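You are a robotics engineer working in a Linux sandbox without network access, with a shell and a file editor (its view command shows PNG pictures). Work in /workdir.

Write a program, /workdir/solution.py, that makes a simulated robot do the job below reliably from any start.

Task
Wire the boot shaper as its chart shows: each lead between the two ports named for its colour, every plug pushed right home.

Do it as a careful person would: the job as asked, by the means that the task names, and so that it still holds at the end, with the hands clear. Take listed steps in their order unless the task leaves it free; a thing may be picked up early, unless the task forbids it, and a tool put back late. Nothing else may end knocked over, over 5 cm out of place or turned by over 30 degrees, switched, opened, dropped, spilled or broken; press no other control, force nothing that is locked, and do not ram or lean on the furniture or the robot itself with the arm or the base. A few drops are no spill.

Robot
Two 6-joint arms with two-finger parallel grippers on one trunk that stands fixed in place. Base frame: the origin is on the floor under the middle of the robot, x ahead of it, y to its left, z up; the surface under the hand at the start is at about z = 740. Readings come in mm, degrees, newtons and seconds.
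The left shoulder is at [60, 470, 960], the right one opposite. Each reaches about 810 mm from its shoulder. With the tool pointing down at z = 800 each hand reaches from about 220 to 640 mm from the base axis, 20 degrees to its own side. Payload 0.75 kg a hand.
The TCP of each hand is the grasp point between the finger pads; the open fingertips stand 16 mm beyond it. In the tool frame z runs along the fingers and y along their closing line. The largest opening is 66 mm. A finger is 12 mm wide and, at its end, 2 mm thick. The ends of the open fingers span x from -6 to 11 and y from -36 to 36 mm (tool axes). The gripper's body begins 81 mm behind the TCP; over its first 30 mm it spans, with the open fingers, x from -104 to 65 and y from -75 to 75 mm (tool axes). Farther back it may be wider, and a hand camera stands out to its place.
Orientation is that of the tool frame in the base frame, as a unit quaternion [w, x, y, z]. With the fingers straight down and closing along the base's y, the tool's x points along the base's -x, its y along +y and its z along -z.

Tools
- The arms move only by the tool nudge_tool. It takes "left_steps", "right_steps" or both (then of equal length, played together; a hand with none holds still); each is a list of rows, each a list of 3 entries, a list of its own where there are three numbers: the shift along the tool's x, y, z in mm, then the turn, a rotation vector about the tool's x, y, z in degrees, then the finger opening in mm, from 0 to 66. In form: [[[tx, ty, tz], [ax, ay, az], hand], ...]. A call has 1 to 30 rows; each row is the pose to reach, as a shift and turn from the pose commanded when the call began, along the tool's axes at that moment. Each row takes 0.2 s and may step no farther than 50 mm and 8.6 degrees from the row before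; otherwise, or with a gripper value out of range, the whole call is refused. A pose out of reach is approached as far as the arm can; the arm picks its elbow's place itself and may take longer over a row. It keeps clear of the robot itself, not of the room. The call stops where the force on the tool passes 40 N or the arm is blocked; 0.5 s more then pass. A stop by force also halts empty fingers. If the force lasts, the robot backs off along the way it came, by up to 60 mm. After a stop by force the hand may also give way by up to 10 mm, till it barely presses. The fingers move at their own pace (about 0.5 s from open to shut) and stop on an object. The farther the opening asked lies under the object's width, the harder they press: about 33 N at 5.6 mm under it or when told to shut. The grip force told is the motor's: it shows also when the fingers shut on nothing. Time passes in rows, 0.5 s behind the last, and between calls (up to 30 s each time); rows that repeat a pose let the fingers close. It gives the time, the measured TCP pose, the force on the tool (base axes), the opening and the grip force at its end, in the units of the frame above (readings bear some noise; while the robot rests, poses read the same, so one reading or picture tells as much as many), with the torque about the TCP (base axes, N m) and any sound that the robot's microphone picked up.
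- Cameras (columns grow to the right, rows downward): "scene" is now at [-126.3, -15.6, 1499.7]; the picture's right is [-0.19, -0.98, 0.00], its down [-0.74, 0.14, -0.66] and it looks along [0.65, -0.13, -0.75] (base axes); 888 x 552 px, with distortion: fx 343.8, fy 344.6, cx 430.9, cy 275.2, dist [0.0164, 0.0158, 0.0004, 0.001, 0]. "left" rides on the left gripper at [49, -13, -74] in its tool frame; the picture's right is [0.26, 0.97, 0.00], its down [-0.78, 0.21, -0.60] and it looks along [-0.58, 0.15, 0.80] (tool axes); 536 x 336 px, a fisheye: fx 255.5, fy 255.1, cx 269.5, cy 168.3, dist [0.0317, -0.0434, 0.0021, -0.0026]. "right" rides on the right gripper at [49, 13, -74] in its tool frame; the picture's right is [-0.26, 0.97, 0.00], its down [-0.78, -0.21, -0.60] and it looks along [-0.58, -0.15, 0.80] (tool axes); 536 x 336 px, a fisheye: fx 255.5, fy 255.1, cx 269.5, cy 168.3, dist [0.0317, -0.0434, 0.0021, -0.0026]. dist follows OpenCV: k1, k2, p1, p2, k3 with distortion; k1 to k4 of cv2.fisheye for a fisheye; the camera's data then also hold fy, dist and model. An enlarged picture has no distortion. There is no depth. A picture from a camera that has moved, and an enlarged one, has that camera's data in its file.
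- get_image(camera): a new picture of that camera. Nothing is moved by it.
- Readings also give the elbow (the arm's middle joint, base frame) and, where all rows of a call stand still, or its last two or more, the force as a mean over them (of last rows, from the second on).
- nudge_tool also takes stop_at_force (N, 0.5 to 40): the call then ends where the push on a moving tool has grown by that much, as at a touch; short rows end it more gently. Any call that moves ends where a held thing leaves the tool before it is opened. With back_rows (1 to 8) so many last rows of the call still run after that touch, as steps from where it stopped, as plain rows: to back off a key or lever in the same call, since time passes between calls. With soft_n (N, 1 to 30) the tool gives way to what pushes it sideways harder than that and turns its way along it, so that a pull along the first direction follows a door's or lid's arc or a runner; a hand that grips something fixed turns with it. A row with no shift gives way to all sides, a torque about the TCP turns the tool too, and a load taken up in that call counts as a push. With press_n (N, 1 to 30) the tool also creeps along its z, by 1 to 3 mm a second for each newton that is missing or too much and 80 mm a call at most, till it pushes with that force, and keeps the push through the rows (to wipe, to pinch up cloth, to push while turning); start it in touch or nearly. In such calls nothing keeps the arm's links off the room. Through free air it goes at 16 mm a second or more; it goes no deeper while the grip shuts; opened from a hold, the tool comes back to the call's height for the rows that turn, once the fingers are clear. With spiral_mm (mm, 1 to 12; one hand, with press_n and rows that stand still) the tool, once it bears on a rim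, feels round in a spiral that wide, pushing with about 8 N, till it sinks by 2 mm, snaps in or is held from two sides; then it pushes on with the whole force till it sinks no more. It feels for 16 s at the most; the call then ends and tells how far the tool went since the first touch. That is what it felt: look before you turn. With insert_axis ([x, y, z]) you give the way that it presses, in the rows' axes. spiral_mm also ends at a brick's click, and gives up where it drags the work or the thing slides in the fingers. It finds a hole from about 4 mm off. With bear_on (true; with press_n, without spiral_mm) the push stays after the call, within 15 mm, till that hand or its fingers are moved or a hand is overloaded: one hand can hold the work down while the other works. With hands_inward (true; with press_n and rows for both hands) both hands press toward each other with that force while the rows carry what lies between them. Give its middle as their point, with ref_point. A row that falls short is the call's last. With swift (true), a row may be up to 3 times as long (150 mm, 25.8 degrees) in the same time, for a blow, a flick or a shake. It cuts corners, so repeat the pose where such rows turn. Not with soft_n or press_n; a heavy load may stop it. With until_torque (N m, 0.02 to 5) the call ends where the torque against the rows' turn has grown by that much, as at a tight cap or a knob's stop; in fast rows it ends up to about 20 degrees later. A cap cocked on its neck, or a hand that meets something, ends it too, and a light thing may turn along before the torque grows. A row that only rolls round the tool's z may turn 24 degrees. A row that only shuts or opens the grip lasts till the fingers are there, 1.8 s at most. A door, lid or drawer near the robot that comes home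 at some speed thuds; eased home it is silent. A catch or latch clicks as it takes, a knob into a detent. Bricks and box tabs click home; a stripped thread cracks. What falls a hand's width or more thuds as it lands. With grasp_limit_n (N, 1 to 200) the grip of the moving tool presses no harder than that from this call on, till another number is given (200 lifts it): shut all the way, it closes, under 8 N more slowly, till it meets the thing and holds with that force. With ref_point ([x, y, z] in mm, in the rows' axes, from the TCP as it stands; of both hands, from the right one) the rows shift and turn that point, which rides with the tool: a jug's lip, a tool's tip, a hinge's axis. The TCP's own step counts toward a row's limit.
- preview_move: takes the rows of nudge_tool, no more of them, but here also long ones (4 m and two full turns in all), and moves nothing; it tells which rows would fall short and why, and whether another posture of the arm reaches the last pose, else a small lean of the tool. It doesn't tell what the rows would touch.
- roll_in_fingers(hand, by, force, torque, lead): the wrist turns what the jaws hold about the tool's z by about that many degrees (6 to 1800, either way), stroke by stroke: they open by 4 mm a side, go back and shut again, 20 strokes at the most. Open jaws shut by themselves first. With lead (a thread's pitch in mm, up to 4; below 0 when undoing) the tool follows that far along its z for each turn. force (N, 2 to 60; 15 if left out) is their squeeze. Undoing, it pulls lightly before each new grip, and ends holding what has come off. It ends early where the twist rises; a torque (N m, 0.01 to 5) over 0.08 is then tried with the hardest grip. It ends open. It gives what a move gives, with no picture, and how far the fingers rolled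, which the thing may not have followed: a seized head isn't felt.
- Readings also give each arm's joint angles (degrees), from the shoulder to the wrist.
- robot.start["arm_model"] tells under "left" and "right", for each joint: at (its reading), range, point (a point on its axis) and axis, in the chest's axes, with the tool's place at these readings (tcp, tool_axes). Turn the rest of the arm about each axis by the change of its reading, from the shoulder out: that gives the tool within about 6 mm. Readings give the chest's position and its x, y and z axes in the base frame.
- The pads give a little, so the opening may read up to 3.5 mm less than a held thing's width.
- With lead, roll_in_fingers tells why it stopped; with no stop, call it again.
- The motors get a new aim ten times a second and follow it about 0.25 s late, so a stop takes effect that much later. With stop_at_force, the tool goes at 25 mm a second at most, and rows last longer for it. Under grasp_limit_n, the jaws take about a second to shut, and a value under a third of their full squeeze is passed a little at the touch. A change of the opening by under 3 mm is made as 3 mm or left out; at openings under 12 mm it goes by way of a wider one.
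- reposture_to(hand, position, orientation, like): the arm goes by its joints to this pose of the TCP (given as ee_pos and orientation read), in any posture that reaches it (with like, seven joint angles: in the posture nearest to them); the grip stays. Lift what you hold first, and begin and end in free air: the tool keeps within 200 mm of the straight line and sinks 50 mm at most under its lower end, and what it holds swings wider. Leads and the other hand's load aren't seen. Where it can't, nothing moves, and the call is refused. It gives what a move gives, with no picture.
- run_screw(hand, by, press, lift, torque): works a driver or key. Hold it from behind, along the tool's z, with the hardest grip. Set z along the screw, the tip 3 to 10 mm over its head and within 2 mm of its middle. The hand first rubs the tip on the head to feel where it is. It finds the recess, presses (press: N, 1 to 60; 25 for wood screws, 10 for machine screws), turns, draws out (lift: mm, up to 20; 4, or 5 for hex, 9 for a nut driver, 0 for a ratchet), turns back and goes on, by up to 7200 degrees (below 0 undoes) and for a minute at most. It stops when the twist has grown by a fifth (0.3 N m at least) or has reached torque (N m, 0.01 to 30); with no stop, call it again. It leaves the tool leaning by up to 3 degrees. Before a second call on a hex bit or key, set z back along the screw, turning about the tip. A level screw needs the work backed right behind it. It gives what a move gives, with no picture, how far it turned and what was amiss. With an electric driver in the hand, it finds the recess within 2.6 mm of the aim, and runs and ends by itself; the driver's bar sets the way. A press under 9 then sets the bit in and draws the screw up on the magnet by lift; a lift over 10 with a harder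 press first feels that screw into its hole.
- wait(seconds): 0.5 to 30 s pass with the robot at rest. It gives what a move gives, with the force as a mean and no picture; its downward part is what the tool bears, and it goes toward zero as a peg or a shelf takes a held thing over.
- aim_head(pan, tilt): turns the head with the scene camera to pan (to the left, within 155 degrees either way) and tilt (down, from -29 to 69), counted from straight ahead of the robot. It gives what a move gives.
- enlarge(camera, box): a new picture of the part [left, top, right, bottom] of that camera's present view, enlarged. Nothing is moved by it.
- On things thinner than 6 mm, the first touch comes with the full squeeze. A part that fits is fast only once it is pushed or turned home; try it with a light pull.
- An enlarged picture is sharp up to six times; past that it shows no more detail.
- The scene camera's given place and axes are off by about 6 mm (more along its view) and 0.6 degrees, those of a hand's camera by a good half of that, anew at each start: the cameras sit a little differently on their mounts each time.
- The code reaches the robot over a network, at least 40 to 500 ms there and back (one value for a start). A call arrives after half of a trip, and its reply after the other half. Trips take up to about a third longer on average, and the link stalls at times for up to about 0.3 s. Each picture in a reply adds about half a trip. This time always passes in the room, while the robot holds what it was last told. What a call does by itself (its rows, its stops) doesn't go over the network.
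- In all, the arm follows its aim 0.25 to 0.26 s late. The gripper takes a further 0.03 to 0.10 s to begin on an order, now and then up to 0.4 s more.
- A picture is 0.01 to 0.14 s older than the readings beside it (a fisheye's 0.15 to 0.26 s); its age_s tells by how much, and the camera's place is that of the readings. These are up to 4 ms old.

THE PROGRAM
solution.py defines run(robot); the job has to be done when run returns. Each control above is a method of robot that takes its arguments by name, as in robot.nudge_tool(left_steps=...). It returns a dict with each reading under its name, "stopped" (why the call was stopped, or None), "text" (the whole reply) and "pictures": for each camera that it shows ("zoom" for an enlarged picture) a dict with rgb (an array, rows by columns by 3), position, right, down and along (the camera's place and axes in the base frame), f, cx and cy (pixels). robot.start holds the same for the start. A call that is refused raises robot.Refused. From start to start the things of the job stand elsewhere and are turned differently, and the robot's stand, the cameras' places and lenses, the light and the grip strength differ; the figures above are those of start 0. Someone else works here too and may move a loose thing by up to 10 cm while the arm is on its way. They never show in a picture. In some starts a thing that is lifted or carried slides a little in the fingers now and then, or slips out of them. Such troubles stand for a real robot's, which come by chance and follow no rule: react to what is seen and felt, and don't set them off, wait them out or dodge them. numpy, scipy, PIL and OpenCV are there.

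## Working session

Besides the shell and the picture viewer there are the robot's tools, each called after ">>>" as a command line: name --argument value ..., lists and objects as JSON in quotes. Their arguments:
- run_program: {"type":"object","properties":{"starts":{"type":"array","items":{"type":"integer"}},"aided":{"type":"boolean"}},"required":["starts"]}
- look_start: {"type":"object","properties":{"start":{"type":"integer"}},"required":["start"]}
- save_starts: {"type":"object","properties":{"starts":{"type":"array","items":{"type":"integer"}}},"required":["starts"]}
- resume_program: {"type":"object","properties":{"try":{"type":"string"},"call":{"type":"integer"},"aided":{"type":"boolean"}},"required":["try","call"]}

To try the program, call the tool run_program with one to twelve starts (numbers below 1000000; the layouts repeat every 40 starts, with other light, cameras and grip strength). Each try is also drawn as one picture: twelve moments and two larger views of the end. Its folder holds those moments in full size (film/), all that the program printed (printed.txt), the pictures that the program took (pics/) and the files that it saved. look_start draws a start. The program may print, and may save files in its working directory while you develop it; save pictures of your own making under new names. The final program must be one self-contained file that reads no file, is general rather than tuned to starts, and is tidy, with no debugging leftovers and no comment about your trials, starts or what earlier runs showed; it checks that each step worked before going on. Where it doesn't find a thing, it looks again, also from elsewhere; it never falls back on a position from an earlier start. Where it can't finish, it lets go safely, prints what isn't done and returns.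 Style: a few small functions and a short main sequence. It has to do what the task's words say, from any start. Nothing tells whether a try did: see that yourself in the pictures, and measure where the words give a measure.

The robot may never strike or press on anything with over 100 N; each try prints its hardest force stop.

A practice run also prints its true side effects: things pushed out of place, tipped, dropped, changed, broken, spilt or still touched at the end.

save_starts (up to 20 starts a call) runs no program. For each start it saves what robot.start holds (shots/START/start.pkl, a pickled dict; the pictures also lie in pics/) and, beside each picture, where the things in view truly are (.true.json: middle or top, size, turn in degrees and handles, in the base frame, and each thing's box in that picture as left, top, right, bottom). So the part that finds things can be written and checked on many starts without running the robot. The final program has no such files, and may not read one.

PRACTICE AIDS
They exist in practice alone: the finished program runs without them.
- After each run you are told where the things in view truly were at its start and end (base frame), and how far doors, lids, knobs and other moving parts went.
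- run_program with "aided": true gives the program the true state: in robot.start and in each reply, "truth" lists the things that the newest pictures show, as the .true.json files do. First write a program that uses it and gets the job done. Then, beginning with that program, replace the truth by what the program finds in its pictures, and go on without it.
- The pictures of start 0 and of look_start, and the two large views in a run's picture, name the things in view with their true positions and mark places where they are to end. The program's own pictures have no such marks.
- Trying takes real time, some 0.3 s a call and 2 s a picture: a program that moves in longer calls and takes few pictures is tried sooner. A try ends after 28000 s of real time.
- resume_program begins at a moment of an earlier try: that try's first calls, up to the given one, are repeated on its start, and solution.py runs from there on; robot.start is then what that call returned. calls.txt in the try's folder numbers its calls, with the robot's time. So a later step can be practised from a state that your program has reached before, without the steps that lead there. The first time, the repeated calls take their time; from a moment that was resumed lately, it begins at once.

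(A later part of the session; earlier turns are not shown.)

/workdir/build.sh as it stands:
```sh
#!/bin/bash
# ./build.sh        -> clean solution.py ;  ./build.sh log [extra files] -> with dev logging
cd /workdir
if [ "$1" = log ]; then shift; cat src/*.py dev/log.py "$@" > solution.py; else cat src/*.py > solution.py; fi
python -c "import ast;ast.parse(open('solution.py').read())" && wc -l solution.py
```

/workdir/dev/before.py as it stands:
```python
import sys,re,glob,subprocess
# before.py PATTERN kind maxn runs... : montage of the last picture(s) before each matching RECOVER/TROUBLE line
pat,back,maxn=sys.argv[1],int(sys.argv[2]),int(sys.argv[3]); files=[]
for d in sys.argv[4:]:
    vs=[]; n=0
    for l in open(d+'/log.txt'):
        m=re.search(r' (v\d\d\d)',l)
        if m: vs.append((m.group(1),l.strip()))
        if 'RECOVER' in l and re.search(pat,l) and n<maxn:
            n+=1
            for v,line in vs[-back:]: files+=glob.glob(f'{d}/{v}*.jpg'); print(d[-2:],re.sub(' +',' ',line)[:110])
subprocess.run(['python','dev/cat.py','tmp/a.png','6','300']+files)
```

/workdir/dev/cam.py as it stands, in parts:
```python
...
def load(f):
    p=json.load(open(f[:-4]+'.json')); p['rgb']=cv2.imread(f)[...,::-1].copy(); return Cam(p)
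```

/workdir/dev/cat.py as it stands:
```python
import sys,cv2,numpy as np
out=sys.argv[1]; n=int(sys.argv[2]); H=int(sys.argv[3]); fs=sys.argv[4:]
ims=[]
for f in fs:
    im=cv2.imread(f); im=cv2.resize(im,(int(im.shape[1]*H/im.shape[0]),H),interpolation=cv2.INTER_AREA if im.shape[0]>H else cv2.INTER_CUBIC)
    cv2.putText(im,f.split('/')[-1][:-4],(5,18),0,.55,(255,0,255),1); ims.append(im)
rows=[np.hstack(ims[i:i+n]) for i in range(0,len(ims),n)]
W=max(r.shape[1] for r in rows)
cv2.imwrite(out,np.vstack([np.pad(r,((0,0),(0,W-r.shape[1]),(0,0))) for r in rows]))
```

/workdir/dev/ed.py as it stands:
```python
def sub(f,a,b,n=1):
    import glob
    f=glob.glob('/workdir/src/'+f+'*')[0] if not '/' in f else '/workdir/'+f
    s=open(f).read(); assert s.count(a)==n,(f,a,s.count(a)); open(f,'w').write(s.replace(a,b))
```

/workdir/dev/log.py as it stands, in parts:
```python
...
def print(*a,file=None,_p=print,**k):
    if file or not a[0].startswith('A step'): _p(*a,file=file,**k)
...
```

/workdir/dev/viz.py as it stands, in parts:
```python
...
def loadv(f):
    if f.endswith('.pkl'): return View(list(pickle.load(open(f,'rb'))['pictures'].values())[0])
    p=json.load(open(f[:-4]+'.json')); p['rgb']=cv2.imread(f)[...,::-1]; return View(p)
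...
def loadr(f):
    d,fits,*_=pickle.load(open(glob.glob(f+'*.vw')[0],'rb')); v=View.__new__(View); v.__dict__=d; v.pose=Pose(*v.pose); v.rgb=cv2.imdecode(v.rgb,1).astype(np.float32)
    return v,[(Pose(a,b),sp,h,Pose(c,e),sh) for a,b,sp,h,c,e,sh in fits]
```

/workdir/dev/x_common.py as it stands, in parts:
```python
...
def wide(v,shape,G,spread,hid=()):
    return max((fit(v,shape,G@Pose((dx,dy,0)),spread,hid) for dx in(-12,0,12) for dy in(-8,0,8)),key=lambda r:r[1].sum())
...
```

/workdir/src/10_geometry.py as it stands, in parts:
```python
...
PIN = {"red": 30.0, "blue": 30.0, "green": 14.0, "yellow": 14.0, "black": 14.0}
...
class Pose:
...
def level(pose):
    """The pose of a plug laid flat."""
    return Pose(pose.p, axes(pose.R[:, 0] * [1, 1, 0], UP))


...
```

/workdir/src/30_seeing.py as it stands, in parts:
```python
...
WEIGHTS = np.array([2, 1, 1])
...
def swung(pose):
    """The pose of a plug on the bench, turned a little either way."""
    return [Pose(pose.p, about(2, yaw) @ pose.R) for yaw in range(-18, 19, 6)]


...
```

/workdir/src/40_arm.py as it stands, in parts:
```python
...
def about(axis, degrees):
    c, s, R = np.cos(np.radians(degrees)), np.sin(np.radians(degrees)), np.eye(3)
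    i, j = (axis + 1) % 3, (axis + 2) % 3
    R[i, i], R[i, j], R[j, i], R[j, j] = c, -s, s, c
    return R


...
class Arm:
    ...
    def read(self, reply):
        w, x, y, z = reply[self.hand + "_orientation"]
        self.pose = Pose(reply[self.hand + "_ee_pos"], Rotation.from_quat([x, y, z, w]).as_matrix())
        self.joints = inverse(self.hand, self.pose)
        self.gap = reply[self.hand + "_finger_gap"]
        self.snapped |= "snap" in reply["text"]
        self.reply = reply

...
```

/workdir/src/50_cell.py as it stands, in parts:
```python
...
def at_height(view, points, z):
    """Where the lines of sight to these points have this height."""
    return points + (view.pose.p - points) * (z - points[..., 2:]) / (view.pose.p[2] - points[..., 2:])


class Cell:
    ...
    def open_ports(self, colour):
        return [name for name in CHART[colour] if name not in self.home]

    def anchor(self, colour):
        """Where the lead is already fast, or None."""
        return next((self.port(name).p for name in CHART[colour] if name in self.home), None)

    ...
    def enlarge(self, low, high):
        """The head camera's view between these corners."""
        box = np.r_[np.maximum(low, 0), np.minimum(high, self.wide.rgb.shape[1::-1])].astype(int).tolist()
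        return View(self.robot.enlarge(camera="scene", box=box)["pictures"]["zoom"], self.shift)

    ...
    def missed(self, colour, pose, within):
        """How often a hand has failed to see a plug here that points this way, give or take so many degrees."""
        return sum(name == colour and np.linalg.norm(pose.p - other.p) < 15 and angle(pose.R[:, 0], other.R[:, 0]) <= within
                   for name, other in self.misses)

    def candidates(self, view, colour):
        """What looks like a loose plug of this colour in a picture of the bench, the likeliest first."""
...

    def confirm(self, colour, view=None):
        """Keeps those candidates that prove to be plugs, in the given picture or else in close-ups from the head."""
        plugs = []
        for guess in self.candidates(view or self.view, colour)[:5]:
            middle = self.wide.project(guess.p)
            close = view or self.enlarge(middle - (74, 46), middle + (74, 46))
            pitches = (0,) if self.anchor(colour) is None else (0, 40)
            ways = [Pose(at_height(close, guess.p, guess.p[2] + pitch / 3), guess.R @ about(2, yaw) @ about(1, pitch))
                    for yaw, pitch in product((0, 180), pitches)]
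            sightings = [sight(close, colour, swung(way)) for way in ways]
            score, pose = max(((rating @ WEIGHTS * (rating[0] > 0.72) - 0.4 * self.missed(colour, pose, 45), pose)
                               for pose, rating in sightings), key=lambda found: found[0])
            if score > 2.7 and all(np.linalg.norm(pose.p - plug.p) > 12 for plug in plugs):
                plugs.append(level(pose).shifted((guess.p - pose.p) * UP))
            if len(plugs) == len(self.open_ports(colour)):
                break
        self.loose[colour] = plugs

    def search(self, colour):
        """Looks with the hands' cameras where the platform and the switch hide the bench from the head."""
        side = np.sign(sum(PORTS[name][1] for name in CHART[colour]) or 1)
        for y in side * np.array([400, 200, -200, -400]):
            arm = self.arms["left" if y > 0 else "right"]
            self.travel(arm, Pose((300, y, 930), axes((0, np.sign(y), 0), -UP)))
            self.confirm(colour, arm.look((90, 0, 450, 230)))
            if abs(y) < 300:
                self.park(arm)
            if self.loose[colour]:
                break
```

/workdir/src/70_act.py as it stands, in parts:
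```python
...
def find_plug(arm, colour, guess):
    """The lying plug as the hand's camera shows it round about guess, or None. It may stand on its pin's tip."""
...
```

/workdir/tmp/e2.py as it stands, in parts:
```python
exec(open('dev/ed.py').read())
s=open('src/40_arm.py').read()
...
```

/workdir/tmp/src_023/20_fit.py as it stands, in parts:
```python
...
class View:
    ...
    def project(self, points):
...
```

```bash
cd /workdir && python - <<'E'
exec(open('dev/ed.py').read())
s=open('src/50_cell.py').read()
a=s.index('    def confirm('); b=s.index('    def search(')
s=s[:a]+'''    def examine(self, view, colour, guess):
        """The score and pose of a plug at guess. One whose mate is in a port may be standing on its pin's tip."""
        found = []
        for yaw, pitch in product((0, 180), (0,) if self.anchor(colour) is None else (0, 40)):
            z = guess.p[2] + pitch * (PIN[colour] + 10) / 72
            way = Pose(at_height(view, guess.p, z), guess.R @ about(2, yaw) @ about(1, pitch))
            pose, rating = sight(view, colour, swung(way))
            pose = Pose(at_height(view, pose.p, z), level(pose).R)
            found.append((rating @ WEIGHTS * (rating[0] > 0.72) - 0.4 * self.missed(colour, pose, 45), pose))
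        return max(found, key=lambda sighting: sighting[0])

    def confirm(self, colour, view=None):
        """Keeps those candidates that prove to be plugs, in the given picture or else in close-ups from the head."""
        plugs = []
        for guess in self.candidates(view or self.view, colour)[:5]:
            middle = self.wide.project(guess.p)
            score, pose = self.examine(view or self.enlarge(middle - (74, 46), middle + (74, 46)), colour, guess)
            if score > 2.7 and all(np.linalg.norm(pose.p - plug.p) > 12 for plug in plugs):
                plugs.append(pose)
            if len(plugs) == len(self.open_ports(colour)):
                break
        self.loose[colour] = plugs

'''+s[b:]
open('src/50_cell.py','w').write(s)
E
ls runs/024_start0/pics | tail -8 | tr '\n' ' '
cat > dev/t31.py <<'E'
exec(open('dev/viz.py').read())
fs=sorted(glob.glob('runs/024_start0/pics/*.png'))[-4:]
for f in fs:
    v=loadv(f)
    if v.pose.p[2]<1200: 
        w,fits=loadr('runs/024_start0/v045'); ex=pickle.load(open(glob.glob('runs/024_start0/v045*.vw')[0],'rb'))[2]
        class A:
            def look(s): return w
            def fingers(s): return ex[2]
        _s=sight
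        def sight(*a):
            r=_s(*a); print(r[0].p,r[0].R[:,0],r[1]); return r
        print('hand',find_plug(A(),'green',Pose(ex[0],ex[1]))); continue
    if v.f[0]<1500: continue
    g=Pose((480,-21,746),about(2,180))
    for yaw,pitch in product((0,180),(0,40)):
        z=746+pitch/3; p,r=sight(v,'green',swung(Pose(at_height(v,g.p,z),g.R@about(2,yaw)@about(1,pitch)))); print(yaw,pitch,at_height(v,p.p,z),r,r@WEIGHTS)
E
python dev/t31.py
```

```text
174_zoom.json 174_zoom.png 175_zoom.json 175_zoom.png 179_zoom.json 179_zoom.png 181_zoom.json 181_zoom.png 0 0 [492.13 -27.74 746.  ] [0.53 0.72 0.83] 2.6132474521920868
0 40 [467.87 -29.77 759.33] [0.99 0.88 0.98] 3.857370900118569
180 0 [466.85 -31.02 746.  ] [0.55 0.5  0.84] 2.4526763560796025
180 40 [459.64 -30.54 759.33] [0.75 0.   0.08] 1.5726765765385193
[470.45 -29.07 757.39] [-1.    0.07 -0.05] [0.85 0.4  0.4 ]
hand <__main__.Pose object at 0x7feac1445a90>Traceback (most recent call last):
  File "/workdir/dev/t31.py", line 13, in <module>
    print('hand',find_plug(A(),'green',Pose(ex[0],ex[1]))); continue
                 ~~~~~~~~~^^^^^^^^^^^^^^^^^^^^^^^^^^^^^^^
  File "/workdir/src/70_act.py", line 17, in find_plug
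    pose, rating = sight(view, colour, guesses, arm.fingers(), (3, 2, 4, 3, 6, 4))
                   ~~~~~^^^^^^^^^^^^^^^^^^^^^^^^^^^^^^^^^^^^^^^^^^^^^^^^^^^^^^^^^^
  File "/workdir/dev/t31.py", line 12, in sight
    r=_s(*a); print(r[0].p,r[0].R[:,0],r[1]); return r
  File "/workdir/dev/t31.py", line 12, in sight
    r=_s(*a); print(r[0].p,r[0].R[:,0],r[1]); return r
  File "/workdir/dev/t31.py", line 12, in sight
    r=_s(*a); print(r[0].p,r[0].R[:,0],r[1]); return r
  [Previous line repeated 995 more times]
RecursionError: maximum recursion depth exceeded
```

```bash
cd /workdir && ./build.sh log && python dev/t28.py 0 31
```

```text
1461 solution.py
0 rig [533 -57] red II blu II yel II gre PP bla IP 5s
31 rig [545 -49] red IP blu II yel II gre PP bla IP 5s
pivots 7 reloc 0 stuck 0 unfinished 0
```

>>> run_program --starts '[0,5,9,12,18,22,31,36]' --aided true

```text
start 0: the program ran to its end; ended at 1141 s after 530 calls; force stops 2, the hardest at 40 N; side effects: none; picture: runs/025_start0/film.png
truly, at the start (base frame, mm): red lead middle [444.0, 217.0, 743.0]; red plug middle [387.0, 353.0, 747.0], turned -83.0 degrees; red plug middle [464.0, 67.0, 747.0], turned -72.0 degrees; green lead middle [460.0, -212.0, 744.0]; green plug middle [462.0, -58.0, 746.0], turned 117.0 degrees; green plug middle [376.0, -324.0, 746.0], turned 0.0 degrees; black lead middle [305.0, 131.0, 743.0]; black plug middle [258.0, 273.0, 746.0], turned -17.0 degrees; black plug middle [251.0, -7.0, 746.0], turned -166.0 degrees; yellow lead middle [329.0, -356.0, 743.0]; yellow plug middle [244.0, -239.0, 746.0], turned 1.0 degrees; yellow plug middle [326.0, -506.0, 746.0], turned -146.0 degrees; blue lead middle [455.0, -315.0, 743.0]; blue plug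 middle [379.0, -193.0, 747.0], turned -38.0 degrees; blue plug middle [485.0, -470.0, 747.0], turned -82.0 degrees
truly, at the end (base frame, mm): red lead middle [543.0, 173.0, 823.0]; red plug middle [532.0, 62.0, 789.0], turned -179.0 degrees; red plug middle [529.0, 240.0, 789.0], turned -178.0 degrees; green lead middle [521.0, 77.0, 831.0]; green plug middle [529.0, 184.0, 797.0], turned 4.0 degrees; green plug middle [532.0, 6.0, 797.0], turned -165.0 degrees; black lead middle [436.0, -61.0, 824.0]; black plug middle [532.0, -50.0, 797.0], turned -30.0 degrees; black plug middle [344.0, -50.0, 797.0], turned 91.0 degrees; yellow lead middle [570.0, -191.0, 862.0]; yellow plug middle [532.0, -106.0, 797.0], turned -4.0 degrees; yellow plug middle [529.0, -284.0, 797.0], turned 163.0 degrees; blue lead middle [547.0, -262.0, 860.0]; blue plug middle [529.0, -340.0, 789.0], turned -10.0 degrees; blue plug middle [532.0, -162.0, 789.0], turned 179.0 degrees; pressure stud middle [267.0, 631.0, 758.0], turned -90.0 degrees
truly, parts that move: spares box lid flap turns from 90 (shut) to 0 (open) degrees: 0 at the start, 0 to 0 on the way, 0 at the end

start 5: the program ran to its end; ended at 1135 s after 666 calls; force stops 6, the hardest at 44 N; side effects: none; picture: runs/025_start5/film.png
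truly, at the start (base frame, mm): red lead middle [425.0, 297.0, 744.0]; red plug middle [458.0, 447.0, 747.0], turned -154.0 degrees; red plug middle [481.0, 152.0, 747.0], turned -9.0 degrees; green lead middle [359.0, -86.0, 743.0]; green plug middle [283.0, 40.0, 746.0], turned -1.0 degrees; green plug middle [345.0, -233.0, 746.0], turned -159.0 degrees; black lead middle [351.0, 402.0, 743.0]; black plug middle [298.0, 541.0, 746.0], turned -14.0 degrees; black plug middle [303.0, 261.0, 746.0], turned -164.0 degrees; yellow lead middle [295.0, -87.0, 743.0]; yellow plug middle [228.0, 44.0, 746.0], turned -6.0 degrees; yellow plug middle [270.0, -233.0, 746.0], turned -162.0 degrees; blue lead middle [455.0, -132.0, 745.0]; blue plug middle [431.0, 19.0, 747.0], turned 162.0 degrees; blue plug middle [451.0, -277.0, 747.0], turned -79.0 degrees
truly, at the end (base frame, mm): red lead middle [534.0, 297.0, 822.0]; red plug middle [529.0, 390.0, 789.0], turned 25.0 degrees; red plug middle [532.0, 212.0, 789.0], turned 180.0 degrees; green lead middle [512.0, 220.0, 827.0]; green plug middle [532.0, 156.0, 797.0], turned -1.0 degrees; green plug middle [529.0, 334.0, 797.0], turned -156.0 degrees; black lead middle [453.0, 135.0, 835.0]; black plug middle [344.0, 100.0, 797.0], turned -83.0 degrees; black plug middle [532.0, 100.0, 797.0], turned -15.0 degrees; yellow lead middle [529.0, -45.0, 880.0]; yellow plug middle [529.0, -134.0, 797.0], turned 179.0 degrees; yellow plug middle [532.0, 44.0, 797.0], turned -26.0 degrees; blue lead middle [560.0, -105.0, 839.0]; blue plug middle [532.0, -12.0, 789.0], turned -165.0 degrees; blue plug middle [529.0, -190.0, 789.0], turned 178.0 degrees; spares box lid flap middle [422.0, -577.0, 741.0], turned to 0.0 degrees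 (shut 90.0, open 0.0)
truly, parts that move: spares box lid flap turns from 90 (shut) to 0 (open) degrees: 0 at the start, 0 to 0 on the way, 0 at the end

start 9: the program ran to its end; ended at 1340 s after 697 calls; force stops 22, the hardest at 54 N; side effects: none; picture: runs/025_start9/film.png
truly, at the start (base frame, mm): red lead middle [442.0, 223.0, 743.0]; red plug middle [396.0, 365.0, 747.0], turned -60.0 degrees; red plug middle [445.0, 73.0, 747.0], turned -56.0 degrees; green lead middle [445.0, -289.0, 743.0]; green plug middle [399.0, -148.0, 746.0], turned -22.0 degrees; green plug middle [401.0, -429.0, 746.0], turned -164.0 degrees; black lead middle [312.0, 175.0, 743.0]; black plug middle [288.0, 322.0, 746.0], turned -26.0 degrees; black plug middle [237.0, 47.0, 746.0], turned -175.0 degrees; yellow lead middle [281.0, -204.0, 743.0]; yellow plug middle [242.0, -62.0, 746.0], turned -15.0 degrees; yellow plug middle [227.0, -341.0, 746.0], turned -177.0 degrees; blue lead middle [390.0, -312.0, 743.0]; blue plug middle [341.0, -165.0, 747.0], turned -56.0 degrees; blue plug middle [347.0, -461.0, 747.0], turned -123.0 degrees
truly, at the end (base frame, mm): red lead middle [562.0, 147.0, 839.0]; red plug middle [529.0, 240.0, 789.0], turned 6.0 degrees; red plug middle [532.0, 62.0, 789.0], turned 180.0 degrees; green lead middle [542.0, 60.0, 791.0]; green plug middle [646.0, 130.0, 747.0], turned -34.0 degrees; green plug middle [532.0, 6.0, 798.0], turned -159.0 degrees; black lead middle [325.0, -116.0, 793.0]; black plug middle [344.0, -50.0, 797.0], turned -80.0 degrees; black plug middle [292.0, -221.0, 748.0], turned 79.0 degrees; yellow lead middle [572.0, -194.0, 857.0]; yellow plug middle [532.0, -106.0, 797.0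], turned 1.0 degrees; yellow plug middle [529.0, -284.0, 797.0], turned 173.0 degrees; blue lead middle [570.0, -258.0, 855.0]; blue plug middle [529.0, -340.0, 789.0], turned 166.0 degrees; blue plug middle [532.0, -162.0, 789.0], turned -180.0 degrees; pressure stud middle [267.0, 631.0, 758.0], turned -90.0 degrees
truly, parts that move: spares box lid flap turns from 90 (shut) to 0 (open) degrees: 0 at the start, 0 to 0 on the way, 0 at the end

start 12: the program ran to its end; ended at 1123 s after 540 calls; force stops 6, the hardest at 40 N; side effects: none; picture: runs/025_start12/film.png
truly, at the start (base frame, mm): red lead middle [406.0, 380.0, 748.0]; red plug middle [440.0, 531.0, 747.0], turned -111.0 degrees; red plug middle [355.0, 248.0, 747.0], turned -107.0 degrees; green lead middle [399.0, -111.0, 744.0]; green plug middle [429.0, 43.0, 746.0], turned 98.0 degrees; green plug middle [313.0, -212.0, 746.0], turned 39.0 degrees; black lead middle [270.0, 370.0, 743.0]; black plug middle [239.0, 516.0, 746.0], turned -23.0 degrees; black plug middle [201.0, 239.0, 746.0], turned -173.0 degrees; yellow lead middle [258.0, -152.0, 743.0]; yellow plug middle [206.0, -14.0, 746.0], turned -9.0 degrees; yellow plug middle [216.0, -293.0, 746.0], turned -172.0 degrees; blue lead middle [409.0, -201.0, 743.0]; blue plug middle [423.0, -64.0, 747.0], turned -106.0 degrees; blue plug middle [387.0, -358.0, 747.0], turned -120.0 degrees
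truly, at the end (base frame, mm): red lead middle [506.0, 298.0, 859.0]; red plug middle [479.0, 390.0, 789.0], turned 26.0 degrees; red plug middle [482.0, 212.0, 789.0], turned 177.0 degrees; green lead middle [446.0, 245.0, 864.0]; green plug middle [482.0, 156.0, 797.0], turned -4.0 degrees; green plug middle [479.0, 334.0, 797.0], turned 5.0 degrees; black lead middle [309.0, 129.0, 772.0]; black plug middle [294.0, 100.0, 797.0], turned -84.0 degrees; yellow lead middle [475.0, -33.0, 834.0]; yellow plug middle [479.0, -134.0, 797.0], turned 0.0 degrees; yellow plug middle [482.0, 100.0, 797.0], turned -155.0 degrees; blue lead middle [480.0, -146.0, 804.0]; blue plug middle [426.0, -33.0, 748.0], turned -158.0 degrees; blue plug middle [479.0, -190.0, 789.0], turned -177.0 degrees; thumb nut middle [297.0, 769.0, 747.0], turned -90.0 degrees; pressure stud middle [217.0, 781.0, 758.0], turned -90.0 degrees
truly, parts that move: spares box lid flap turns from 90 (shut) to 0 (open) degrees: 0 at the start, 0 to 0 on the way, 0 at the end; spares box left lid wing turns from 90 (shut) to 0 (open) degrees: 0 at the start, 0 to 0 on the way, 0 at the end; spares box lid turns from 90 (shut) to 0 (open) degrees: 0 at the start, 0 to 0 on the way, 0 at the end

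start 18: the program ran to its end; ended at 1316 s after 721 calls; force stops 22, the hardest at 50 N; side effects: none; picture: runs/025_start18/film.png
truly, at the start (base frame, mm): red lead middle [476.0, 376.0, 756.0]; red plug middle [472.0, 542.0, 747.0], turned 147.0 degrees; red plug middle [469.0, 246.0, 747.0], turned 158.0 degrees; green lead middle [340.0, -225.0, 743.0]; green plug middle [304.0, -81.0, 746.0], turned 57.0 degrees; green plug middle [282.0, -360.0, 746.0], turned -178.0 degrees; black lead middle [413.0, 392.0, 743.0]; black plug middle [402.0, 540.0, 746.0], turned -31.0 degrees; black plug middle [327.0, 270.0, 746.0], turned 180.0 degrees; yellow lead middle [297.0, -153.0, 746.0]; yellow plug middle [258.0, -9.0, 746.0], turned 91.0 degrees; yellow plug middle [247.0, -289.0, 746.0], turned -103.0 degrees; blue lead middle [460.0, -244.0, 749.0]; blue plug middle [400.0, -117.0, 747.0], turned 40.0 degrees; blue plug middle [478.0, -403.0, 747.0], turned 132.0 degrees
truly, at the end (base frame, mm): red lead middle [507.0, 247.0, 822.0]; red plug middle [532.0, 162.0, 789.0], turned -2.0 degrees; red plug middle [529.0, 340.0, 789.0], turned -167.0 degrees; green lead middle [508.0, 170.0, 830.0]; green plug middle [532.0, 106.0, 797.0], turned -2.0 degrees; green plug middle [529.0, 284.0, 797.0], turned -178.0 degrees; black lead middle [452.0, 78.0, 856.0]; black plug middle [344.0, 50.0, 797.0], turned -87.0 degrees; black plug middle [532.0, 50.0, 797.0], turned -21.0 degrees; yellow lead middle [471.0, -77.0, 795.0]; yellow plug middle [532.0, -6.0, 798.0], turned -85.0 degrees; yellow plug middle [410.0, -68.0, 759.0], turned -14.0 degrees; blue lead middle [563.0, -140.0, 859.0]; blue plug middle [532.0, -62.0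, 789.0], turned 7.0 degrees; blue plug middle [529.0, -240.0, 789.0], turned 178.0 degrees; pressure stud middle [267.0, 731.0, 758.0], turned -90.0 degrees
truly, parts that move: spares box lid flap turns from 90 (shut) to 0 (open) degrees: 0 at the start, 0 to 0 on the way, 0 at the end

start 22: the program ran to its end; ended at 641 s after 341 calls; force stops 5, the hardest at 57 N; side effects: none; picture: runs/025_start22/film.png
truly, at the start (base frame, mm): red lead middle [463.0, 193.0, 743.0]; red plug middle [399.0, 336.0, 747.0], turned -58.0 degrees; red plug middle [425.0, 41.0, 747.0], turned -117.0 degrees; green lead middle [433.0, -361.0, 743.0]; green plug middle [483.0, -224.0, 746.0], turned 151.0 degrees; green plug middle [468.0, -504.0, 746.0], turned 11.0 degrees; black lead middle [327.0, 158.0, 743.0]; black plug middle [274.0, 298.0, 746.0], turned -14.0 degrees; black plug middle [279.0, 18.0, 746.0], turned -164.0 degrees; yellow lead middle [461.0, -220.0, 743.0]; yellow plug middle [461.0, -72.0, 746.0], turned -30.0 degrees; yellow plug middle [372.0, -337.0, 746.0], turned 167.0 degrees; blue lead middle [485.0, -295.0, 748.0]; blue plug middle [525.0, -146.0, 747.0], turned -139.0 degrees; blue plug middle [529.0, -442.0, 747.0], turned -15.0 degrees
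truly, at the end (base frame, mm): red lead middle [573.0, 179.0, 812.0]; red plug middle [582.0, 62.0, 789.0], turned -12.0 degrees; red plug middle [579.0, 240.0, 789.0], turned -179.0 degrees; green lead middle [547.0, -13.0, 778.0]; green plug middle [531.0, -149.0, 746.0], turned 149.0 degrees; green plug middle [582.0, 6.0, 797.0], turned -157.0 degrees; black lead middle [327.0, 158.0, 743.0]; black plug middle [274.0, 298.0, 746.0], turned -14.0 degrees; black plug middle [279.0, 18.0, 746.0], turned -164.0 degrees; yellow lead middle [465.0, -220.0, 743.0]; yellow plug middle [463.0, -73.0, 746.0], turned -96.0 degrees; yellow plug middle [372.0, -337.0, 746.0], turned 80.0 degrees; blue lead middle [572.0, -242.0, 822.0]; blue plug middle [582.0, -162.0, 789.0], turned 3.0 degrees; blue plug middle [579.0, -340.0, 789.0], turned 173.0 degrees; pressure stud middle [317.0, 631.0, 758.0], turned -90.0 degrees
truly, parts that move: spares box lid flap turns from 90 (shut) to 0 (open) degrees: 0 at the start, 0 to 0 on the way, 0 at the end

start 31: the program ran to its end; ended at 601 s after 325 calls; force stops 2, the hardest at 40 N; side effects: none; picture: runs/025_start31/film.png
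truly, at the start (base frame, mm): red lead middle [470.0, 303.0, 743.0]; red plug middle [408.0, 439.0, 747.0], turned -68.0 degrees; red plug middle [440.0, 144.0, 747.0], turned -93.0 degrees; green lead middle [426.0, -226.0, 743.0]; green plug middle [402.0, -80.0, 746.0], turned -20.0 degrees; green plug middle [358.0, -357.0, 746.0], turned 176.0 degrees; black lead middle [336.0, 296.0, 743.0]; black plug middle [245.0, 414.0, 746.0], turned 2.0 degrees; black plug middle [331.0, 147.0, 746.0], turned -147.0 degrees; yellow lead middle [307.0, -283.0, 743.0]; yellow plug middle [268.0, -140.0, 746.0], turned -18.0 degrees; yellow plug middle [253.0, -420.0, 746.0], turned -174.0 degrees; blue lead middle [476.0, -320.0, 783.0]; blue plug middle [480.0, -173.0, 747.0], turned 28.0 degrees; blue plug middle [512.0, -467.0, 747.0], turned 161.0 degrees
truly, at the end (base frame, mm): red lead middle [546.0, 148.0, 870.0]; red plug middle [532.0, 62.0, 789.0], turned -2.0 degrees; red plug middle [529.0, 240.0, 789.0], turned 176.0 degrees; green lead middle [427.0, -226.0, 743.0]; green plug middle [402.0, -80.0, 746.0], turned -177.0 degrees; green plug middle [356.0, -354.0, 746.0], turned 174.0 degrees; black lead middle [330.0, -131.0, 795.0]; black plug middle [344.0, -50.0, 797.0], turned -92.0 degrees; black plug middle [275.0, -254.0, 747.0], turned 161.0 degrees; yellow lead middle [512.0, -221.0, 829.0]; yellow plug middle [529.0, -284.0, 797.0], turned -12.0 degrees; yellow plug middle [532.0, -106.0, 797.0], turned 178.0 degrees; blue lead middle [487.0, -255.0, 780.0]; blue plug middle [479.0, -104.0, 748.0], turned 13.0 degrees; blue plug middle [529.0, -340.0, 789.0], turned 165.0 degrees; pressure stud middle [267.0, 631.0, 758.0], turned -90.0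 degrees
truly, parts that move: spares box lid flap turns from 90 (shut) to 0 (open) degrees: 0 at the start, 0 to 0 on the way, 0 at the end

start 36: the program ran to its end; ended at 901 s after 548 calls; force stops 6, the hardest at 42 N; side effects: none; picture: runs/025_start36/film.png
truly, at the start (base frame, mm): red lead middle [403.0, 311.0, 743.0]; red plug middle [427.0, 473.0, 747.0], turned -90.0 degrees; red plug middle [322.0, 196.0, 747.0], turned -156.0 degrees; green lead middle [305.0, -242.0, 743.0]; green plug middle [259.0, -101.0, 746.0], turned -14.0 degrees; green plug middle [258.0, -381.0, 746.0], turned -172.0 degrees; black lead middle [275.0, 312.0, 743.0]; black plug middle [196.0, 438.0, 746.0], turned -3.0 degrees; black plug middle [257.0, 165.0, 746.0], turned -152.0 degrees; yellow lead middle [265.0, -249.0, 743.0]; yellow plug middle [215.0, -110.0, 746.0], turned -13.0 degrees; yellow plug middle [222.0, -389.0, 746.0], turned -169.0 degrees; blue lead middle [412.0, -292.0, 743.0]; blue plug middle [414.0, -132.0, 747.0], turned -105.0 degrees; blue plug middle [328.0, -415.0, 747.0], turned -122.0 degrees
truly, at the end (base frame, mm): red lead middle [515.0, 233.0, 859.0]; red plug middle [479.0, 340.0, 789.0], turned 20.0 degrees; red plug middle [482.0, 162.0, 789.0], turned 179.0 degrees; green lead middle [471.0, 171.0, 819.0]; green plug middle [479.0, 284.0, 797.0], turned -166.0 degrees; green plug middle [482.0, 106.0, 797.0], turned -145.0 degrees; black lead middle [412.0, 78.0, 835.0]; black plug middle [294.0, 50.0, 797.0], turned -97.0 degrees; black plug middle [482.0, 50.0, 797.0], turned -171.0 degrees; yellow lead middle [472.0, -103.0, 821.0]; yellow plug middle [479.0, -184.0, 797.0],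 turned 176.0 degrees; yellow plug middle [482.0, -6.0, 797.0], turned -85.0 degrees; blue lead middle [468.0, -175.0, 819.0]; blue plug middle [479.0, -240.0, 789.0], turned -5.0 degrees; blue plug middle [482.0, -62.0, 789.0], turned -179.0 degrees; spares box lid flap middle [372.0, -627.0, 741.0], turned to 0.0 degrees (shut 90.0, open 0.0)
truly, parts that move: spares box lid flap turns from 90 (shut) to 0 (open) degrees: 0 at the start, 0 to 0 on the way, 0 at the end; spares box lid turns from 90 (shut) to 0 (open) degrees: 0 at the start, 0 to 0 on the way, 0 at the end; spares box left lid wing turns from 90 (shut) to 0 (open) degrees: 0 at the start, 0 to 0 on the way, 0 at the end; spares box right lid wing turns from 90 (shut) to 0 (open) degrees: 0 at the start, 0 to 0 on the way, 0 at the end
```

```bash
cd /workdir; python dev/sum.py runs/025_* | sed 's/\( \[40N\]\)\+/ [40N]/g' | cut -c1-210
```

```text
== runs/025_start0 10/10 D12 P11 D12* D21 P11 R P12 D! D24 Pa! D12 P11 D22* | 1140.8 END real 2250
   594 v075 blu R (476,-464 y-72) t55/0 c0 -> RIGHTF HEAT !! the port is not to be seen
   755 v095 blu R (507,-466 y-180) t90/0 c26 -> (447,-500 y-87 p4) HEAT R askew !! the port is not to be seen
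== runs/025_start12 8/10 D13 Paa! D12 R! D12 P11 P11 R! ?! ?! R! ?! ?! Paa! D11 D! D19n* D12 P!* | 1122.5 CAPPED1122.5 END real 2326
   97 v015 red L (382,252 y-150) t90/0 c0 -> (336,251 y-105 p4) HEAT L askew askew !! the plug lies askew in the fingers
   246 v031 yel search R (206,23 y90) t90/180r23 c75 -> (336,11 y60)
   563 v068 bla L (275,144 y180) t72/0r45 c89 -> (292,283 y117) !! it is not where it was seen
   590 v071 bla !! no way to take the black lead
   590 v072 bla !! no way to take the black lead
   590 v073 bla L (275,144 y180) t72/0r45 c89 -> (292,283 y117) !! it is not where it was seen
   627 v076 bla !! no way to take the black lead
   627 v077 bla search search search search !! no way to take the black lead
   686 v082 blu R (422,-75 y84) t90/0 c13 -> (358,-77 y96 p4) RIGHTF HEAT askew askew !! the plug lies askew in the fingers
   844 v097 gre L (369,-19 y-114) t55/0 c26 -> LEFTF PROBE !! the port is not to be seen
   1101 v137 blu R (432,-42 y114) t90/0 c22 -> (358,-46 y102 p4) HEAT R [40N] !! the right arm was held up: stopped in row 4 (right hand): th
== runs/025_start18 9/10 D13 P13 D12 P11 D!* D!* D!* D21 D!* D!* D!* P32 D13 D11 P12 D228nnn!* | 1316.3 CAPPED1316.3 END real 3269
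   306 v050 yel R (261,-14 y84) t55/0 c26 -> RIGHTF PROBE [40N] !! the right arm was held up: stopped in row 6 (right hand): th
   377 v057 yel R (266,-39 y126) t55/0 c0 -> RIGHTF PROBE [40N] !! the right arm was held up: stopped in row 6 (right hand): th
   440 v064 yel R (388,-132 y-42) t55/0 c0 -> RIGHTF PROBE [40N] !! the right arm was held up: stopped in row 6 (right hand): th
   581 v083 yel R (381,-55 y138) t55/0 c26 -> RIGHTF PROBE [40N] !! the right arm was held up: stopped in row 5 (right hand): th
   649 v090 yel R (396,-57 y60) t55/0 c13 -> RIGHTF PROBE [40N] !! the right arm was held up: stopped in row 5 (right hand): th
   719 v097 yel R (403,-59 y48) t55/0 c36 -> RIGHTF PROBE [40N] !! the right arm was held up: stopped in row 6 (right hand): th
   1116 v158 yel R (412,-67 y30) t55/0 c13 -> RIGHTF PROBE [40N] NECK [40N] NECK [40N] NECK [40N] e2 p28 !! the plug did not go home in RIGHT FORM PROBE
== runs/025_start22 5/10 D12 D!* D!* Paa! D13 P14 D! P12 D11 R!* R!* R!* | 641.1 CAPPED641.1 END real 1386
   77 v014 red L (431,340 y144) t55/0 c26 -> HEAT L [40N] !! the fingers closed to 0.0 mm
   105 v017 red L (436,345 y144) t55/0 c36 -> HEAT L [40N] !! the left arm was held up: stopped in row 5 (left hand): the 
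   127 v020 red L (457,324 y150) t90/0 c0 -> (463,375 y105 p4) HEAT L askew askew !! the plug lies askew in the fingers
   358 v053 blu R (512,-184 y78) t55/0 c0 -> HEAT R !! the plug slipped out of the fingers
   540 v082 gre R (534,-146 y-108) t55/180 c71 -> (410,71 y-150) [40N] !! the right arm was held up: stopped in row 4 (right hand): th
   578 v085 gre R (534,-146 y-108) t55/180 c71 -> (410,71 y-150) [40N] !! the right arm was held up: stopped in row 4 (right hand): th
   617 v088 gre R (534,-146 y-108) t55/180 c71 -> (410,71 y-150) [40N] !! the right arm was held up: stopped in row 4 (right hand): th
== runs/025_start31 6/10 D13* D13* D13 T! T! T! T! T! T! D12 D12 D11 Paa! | 600.9 CAPPED600.9 END real 1331
   212 v039 blu R CABLE (483,-220 y77) t90/0 c0 -> (424,-289 y77) !! it is not where it was seen
   235 v041 blu R CABLE (483,-220 y77) t90/180 c0 -> (424,-289 y77) !! it is not where it was seen
   255 v043 blu R CABLE (487,-209 y59) t90/180 c13 -> (429,-279 y44) !! it is not where it was seen
   276 v045 blu R CABLE (481,-231 y85) t90/180 c13 -> (421,-301 y100) !! it is not where it was seen
   302 v048 blu R CABLE (487,-209 y59) t90/0 c0 -> (429,-278 y59) !! it is not where it was seen
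   328 v050 blu R CABLE (481,-231 y85) t90/0 c13 -> (421,-301 y100) !! it is not where it was seen
   526 v088 bla R (307,40 y102) t90/0 c0 -> (275,-264 y-124 p4) START askew askew !! the plug lies askew in the fingers
== runs/025_start36 10/10 D12 D12 D12 D12 P!* D!* D12 Paa! D21 D11 P11 D17* D72 | 900.6 END real 1947
   246 v047 yel search R (217,-390 y-90) t90/0 c45 -> (336,-403 y-65 p4) RIGHTF PROBE [40N] !! the right arm was held up: stopped in row 5 (right hand): th
   328 v055 yel R (356,-166 y84) t55/0 c0 -> RIGHTF PROBE [40N] !! the right arm was held up: stopped in row 3 (right hand): th
   456 v074 yel R (462,-346 y-150) t90/0 c49 -> (380,-371 y-89 p4) PROBE R askew askew !! the plug lies askew in the fingers
== runs/025_start5 10/10 Paa! D12 P12 D12 P13 D!* D11 D13 Paa! D12 D111nn!* ?! P! ?! Paa! D11 P22 P12 | 1134.7 END real 2799
   12 v003 red L (463,439 y96) t90/0 c26 -> (273,492 y123 p4) LEFTF HEAT askew askew !! the plug lies askew in the fingers
   364 v053 yel R (270,-230 y-78) t55/0 c26 -> RIGHTF PROBE [40N] !! the right arm was held up: stopped in row 3 (right hand): th
   562 v084 gre L (280,41 y96) t90/0 c0 -> (402,252 y98 p4) PROBE L askew askew !! the plug lies askew in the fingers
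   697 v100 gre L (436,25 y-126) t55/0 c26 -> LEFTF PROBE [40N] NECK [40N] NECK e1 p11 !! the plug slipped out of the fingers
   807 v131 gre !! no way to take the green lead
   807 v132 gre search L (520,341,802 y156) t90/0 c36 -> (403,312 y101 p4) LEFTF PROBE !! the left arm was held up: None
   847 v136 gre !! no way to take the green lead
   847 v137 gre search L (521,340,802 y150) t90/0 c49 -> (403,312 y101 p4) LEFTF PROBE askew askew !! the plug lies askew in the fingers
== runs/025_start9 8/10 D12 P12 D12 P! D12 P12* D11 D11 R P! D128nnn!* R T!* ?! P12 P! Da! D! | 1339.8 CAPPED1339.8 END real 2794
   244 v039 blu R (367,-111 y-162) t72/0 c0 -> (365,-263 y-121 p4) RIGHTF HEAT !! the port is not to be seen
   663 v095 gre L (387,30 y-174) t90/0 c0 -> (387,58 y-112 p4) LEFTF PROBE !! the port is not to be seen
   748 v102 gre L (388,69 y-150) t55/0 c49 -> LEFTF PROBE [40N] NECK [40N] NECK [40N] NECK [40N] e1 p28 !! the plug did not go home in LEFT FORM PROBE
   971 v156 gre L CABLE (554,104 y-143) t90/180 c71 -> (400,18 y-113) [40N] !! the left arm was held up: stopped in row 4 (left hand): the 
   1002 v159 gre search search search search !! no way to take the green lead
   1129 v176 bla R (261,47 y120) t72/0 c26 -> (273,-266 y-124 p4) START !! the port is not to be seen
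   1211 v182 bla R (278,-249 y-168) t55/0 c0 -> START askew !! the port is not to be seen
   1291 v189 bla R (286,-243 y-174) t55/0 c13 -> START !! the port is not to be seen
```

```bash
cd /workdir && grep -h -E " held v" runs/025_*/log.txt | grep False | sed 's/  */ /g; s/\[ /[/g' | cut -c1-110; python dev/before.py "not to be seen" 2 3 runs/025_* | cut -c1-150
```

```text
 806.1 held v098 False pad [-8.7 -0.2 -0.5] tilt 80 rot [-2 -25 0] [99 98 98] gap 13.8
 137.4 held v018 False pad [-3.8 0.1 -3. ] tilt 71 rot [0 -16 -1] [100 100 100] gap 13.8
 154.2 held v019 False pad [-3.6 0. -3. ] tilt 71 rot [0 -16 -1] [100 100 100] gap 13.8
 731.5 held v085 False pad [-11.3 0.1 -2.1] tilt 71 rot [-3 -16 0] [97 88 99] gap 13.8
 748.6 held v086 False pad [-11. 0.3 -1.9] tilt 73 rot [-3 -18 0] [99 90 99] gap 13.8
 162.1 held v023 False pad [-6.6 2.1 -2. ] tilt 75 rot [0 -20 0] [100 99 99] gap 13.9
 177.5 held v024 False pad [-6.8 2.2 -2.1] tilt 74 rot [0 -19 0] [100 99 99] gap 13.9
 571.3 held v091 False pad [-6.1 -0.2 1.3] tilt 72 rot [-2 -17 1] [98 93 100] gap 11.4
 586.7 held v092 False pad [-6.3 0.1 1.7] tilt 71 rot [-3 -16 0] [98 93 100] gap 11.3
 492.3 held v077 False pad [-9.7 0.8 -6.8] tilt 71 rot [-6 -16 -2] [98 99 99] gap 13.9
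 506.0 held v078 False pad [-9.7 1. -6.9] tilt 71 rot [-6 -16 -2] [99 98 99] gap 13.9
 47.9 held v006 False pad [-6. 0.2 -0.3] tilt 71 rot [-1 -16 0] [100 99 99] gap 13.9
 62.0 held v007 False pad [-5.9 0.1 -0.4] tilt 71 rot [-1 -16 0] [100 99 99] gap 13.9
 600.7 held v087 False pad [-7.2 -0.2 0.2] tilt 71 rot [-2 -16 -1] [100 100 98] gap 11.3
 614.9 held v088 False pad [-7.1 -0.2 -0. ] tilt 72 rot [-1 -17 -1] [100 100 98] gap 11.3
 893.2 held v141 False pad [12.1 -0.3 -1.6] tilt 20 rot [0 35 1] [98 83 89] gap 11.3
 907.3 held v142 False pad [12.1 -0.3 -1.7] tilt 19 rot [0 36 1] [98 86 89] gap 11.3
1237.0 held v185 False pad [2.1 1.6 -4.9] tilt 72 rot [-12 -17 -2] [91 90 100] gap 16.0
t0 630.0 port v079 RIGHT FORM HEAT off [ 2.7 -37.3 9.2] -37:1.10 21:0.87 22:0.88
t0 630.0 look v080 pad [-2.6 -0.7 1.9] tilt 57 rot [ 1 -2 1] [ 86 98 100] disc d [3.4 1.7 5.1] 23 tip [-101.5 62.
t0 838.7 look v101 pad [-8.2 -0.1 0.4] tilt 80 rot [ -3 -25 0] [ 98 84 100] disc d [0.5 1.1 0.1] 100 tip [-93.9 1
t0 842.9 look v102 pad [-8.7 -0. -0.8] tilt 82 rot [ -2 -27 1] [ 89 94 100] disc d [0. 0. 0.] 0 tip [-12.3 -0.2] 
12 884.2 look v102 pad [-2.5 3.4 -0.9] tilt 46 rot [ 5 9 -1] [75 67 95] disc d [-0.4 3.1 -0.1] 55 tip [-81.6 10.8
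12 888.6 look v103 pad [-1.2 3.4 -1.8] tilt 52 rot [ 5 3 -3] [42 84 61] disc d [ 0.5 -2. 0.4] 30 tip [-11.9 4.5] 
t9 295.0 look v044 pad [-2.1 -0.8 1.4] tilt 68 rot [ 0 -13 1] [ 95 93 100] disc d [-3.3 -5.1 6.7] 100 tip [-113.4
t9 299.8 look v045 pad [-1.7 0.2 0.6] tilt 69 rot [ 1 -14 1] [100 92 100] disc d [-0.1 0.1 -0.3] 0 tip [-11.2 5. 
t9 713.9 look v100 pad [-6.5 1.5 -0.3] tilt 68 rot [ 3 -13 0] [ 96 67 100] disc d [-10.8 0.9 2.7] 94 tip [-101.9 
t9 717.6 look v101 pad [-6.6 0.7 -0.3] tilt 67 rot [ 3 -12 0] [100 100 100] disc d [ 1.8 -1.2 0.6] 20 tip [-13.4 
t9 1182.1 port v180 START off [ 5.8 18.9 -10. ] -33:1.46 19:1.57 46:1.88
t9 1182.1 look v181 pad [-2.9 -0.3 3. ] tilt 64 rot [-3 -9 0] [58 84 91] disc d [-5. 5.4 0.7] 39 tip [-98.2 1.2] 
```

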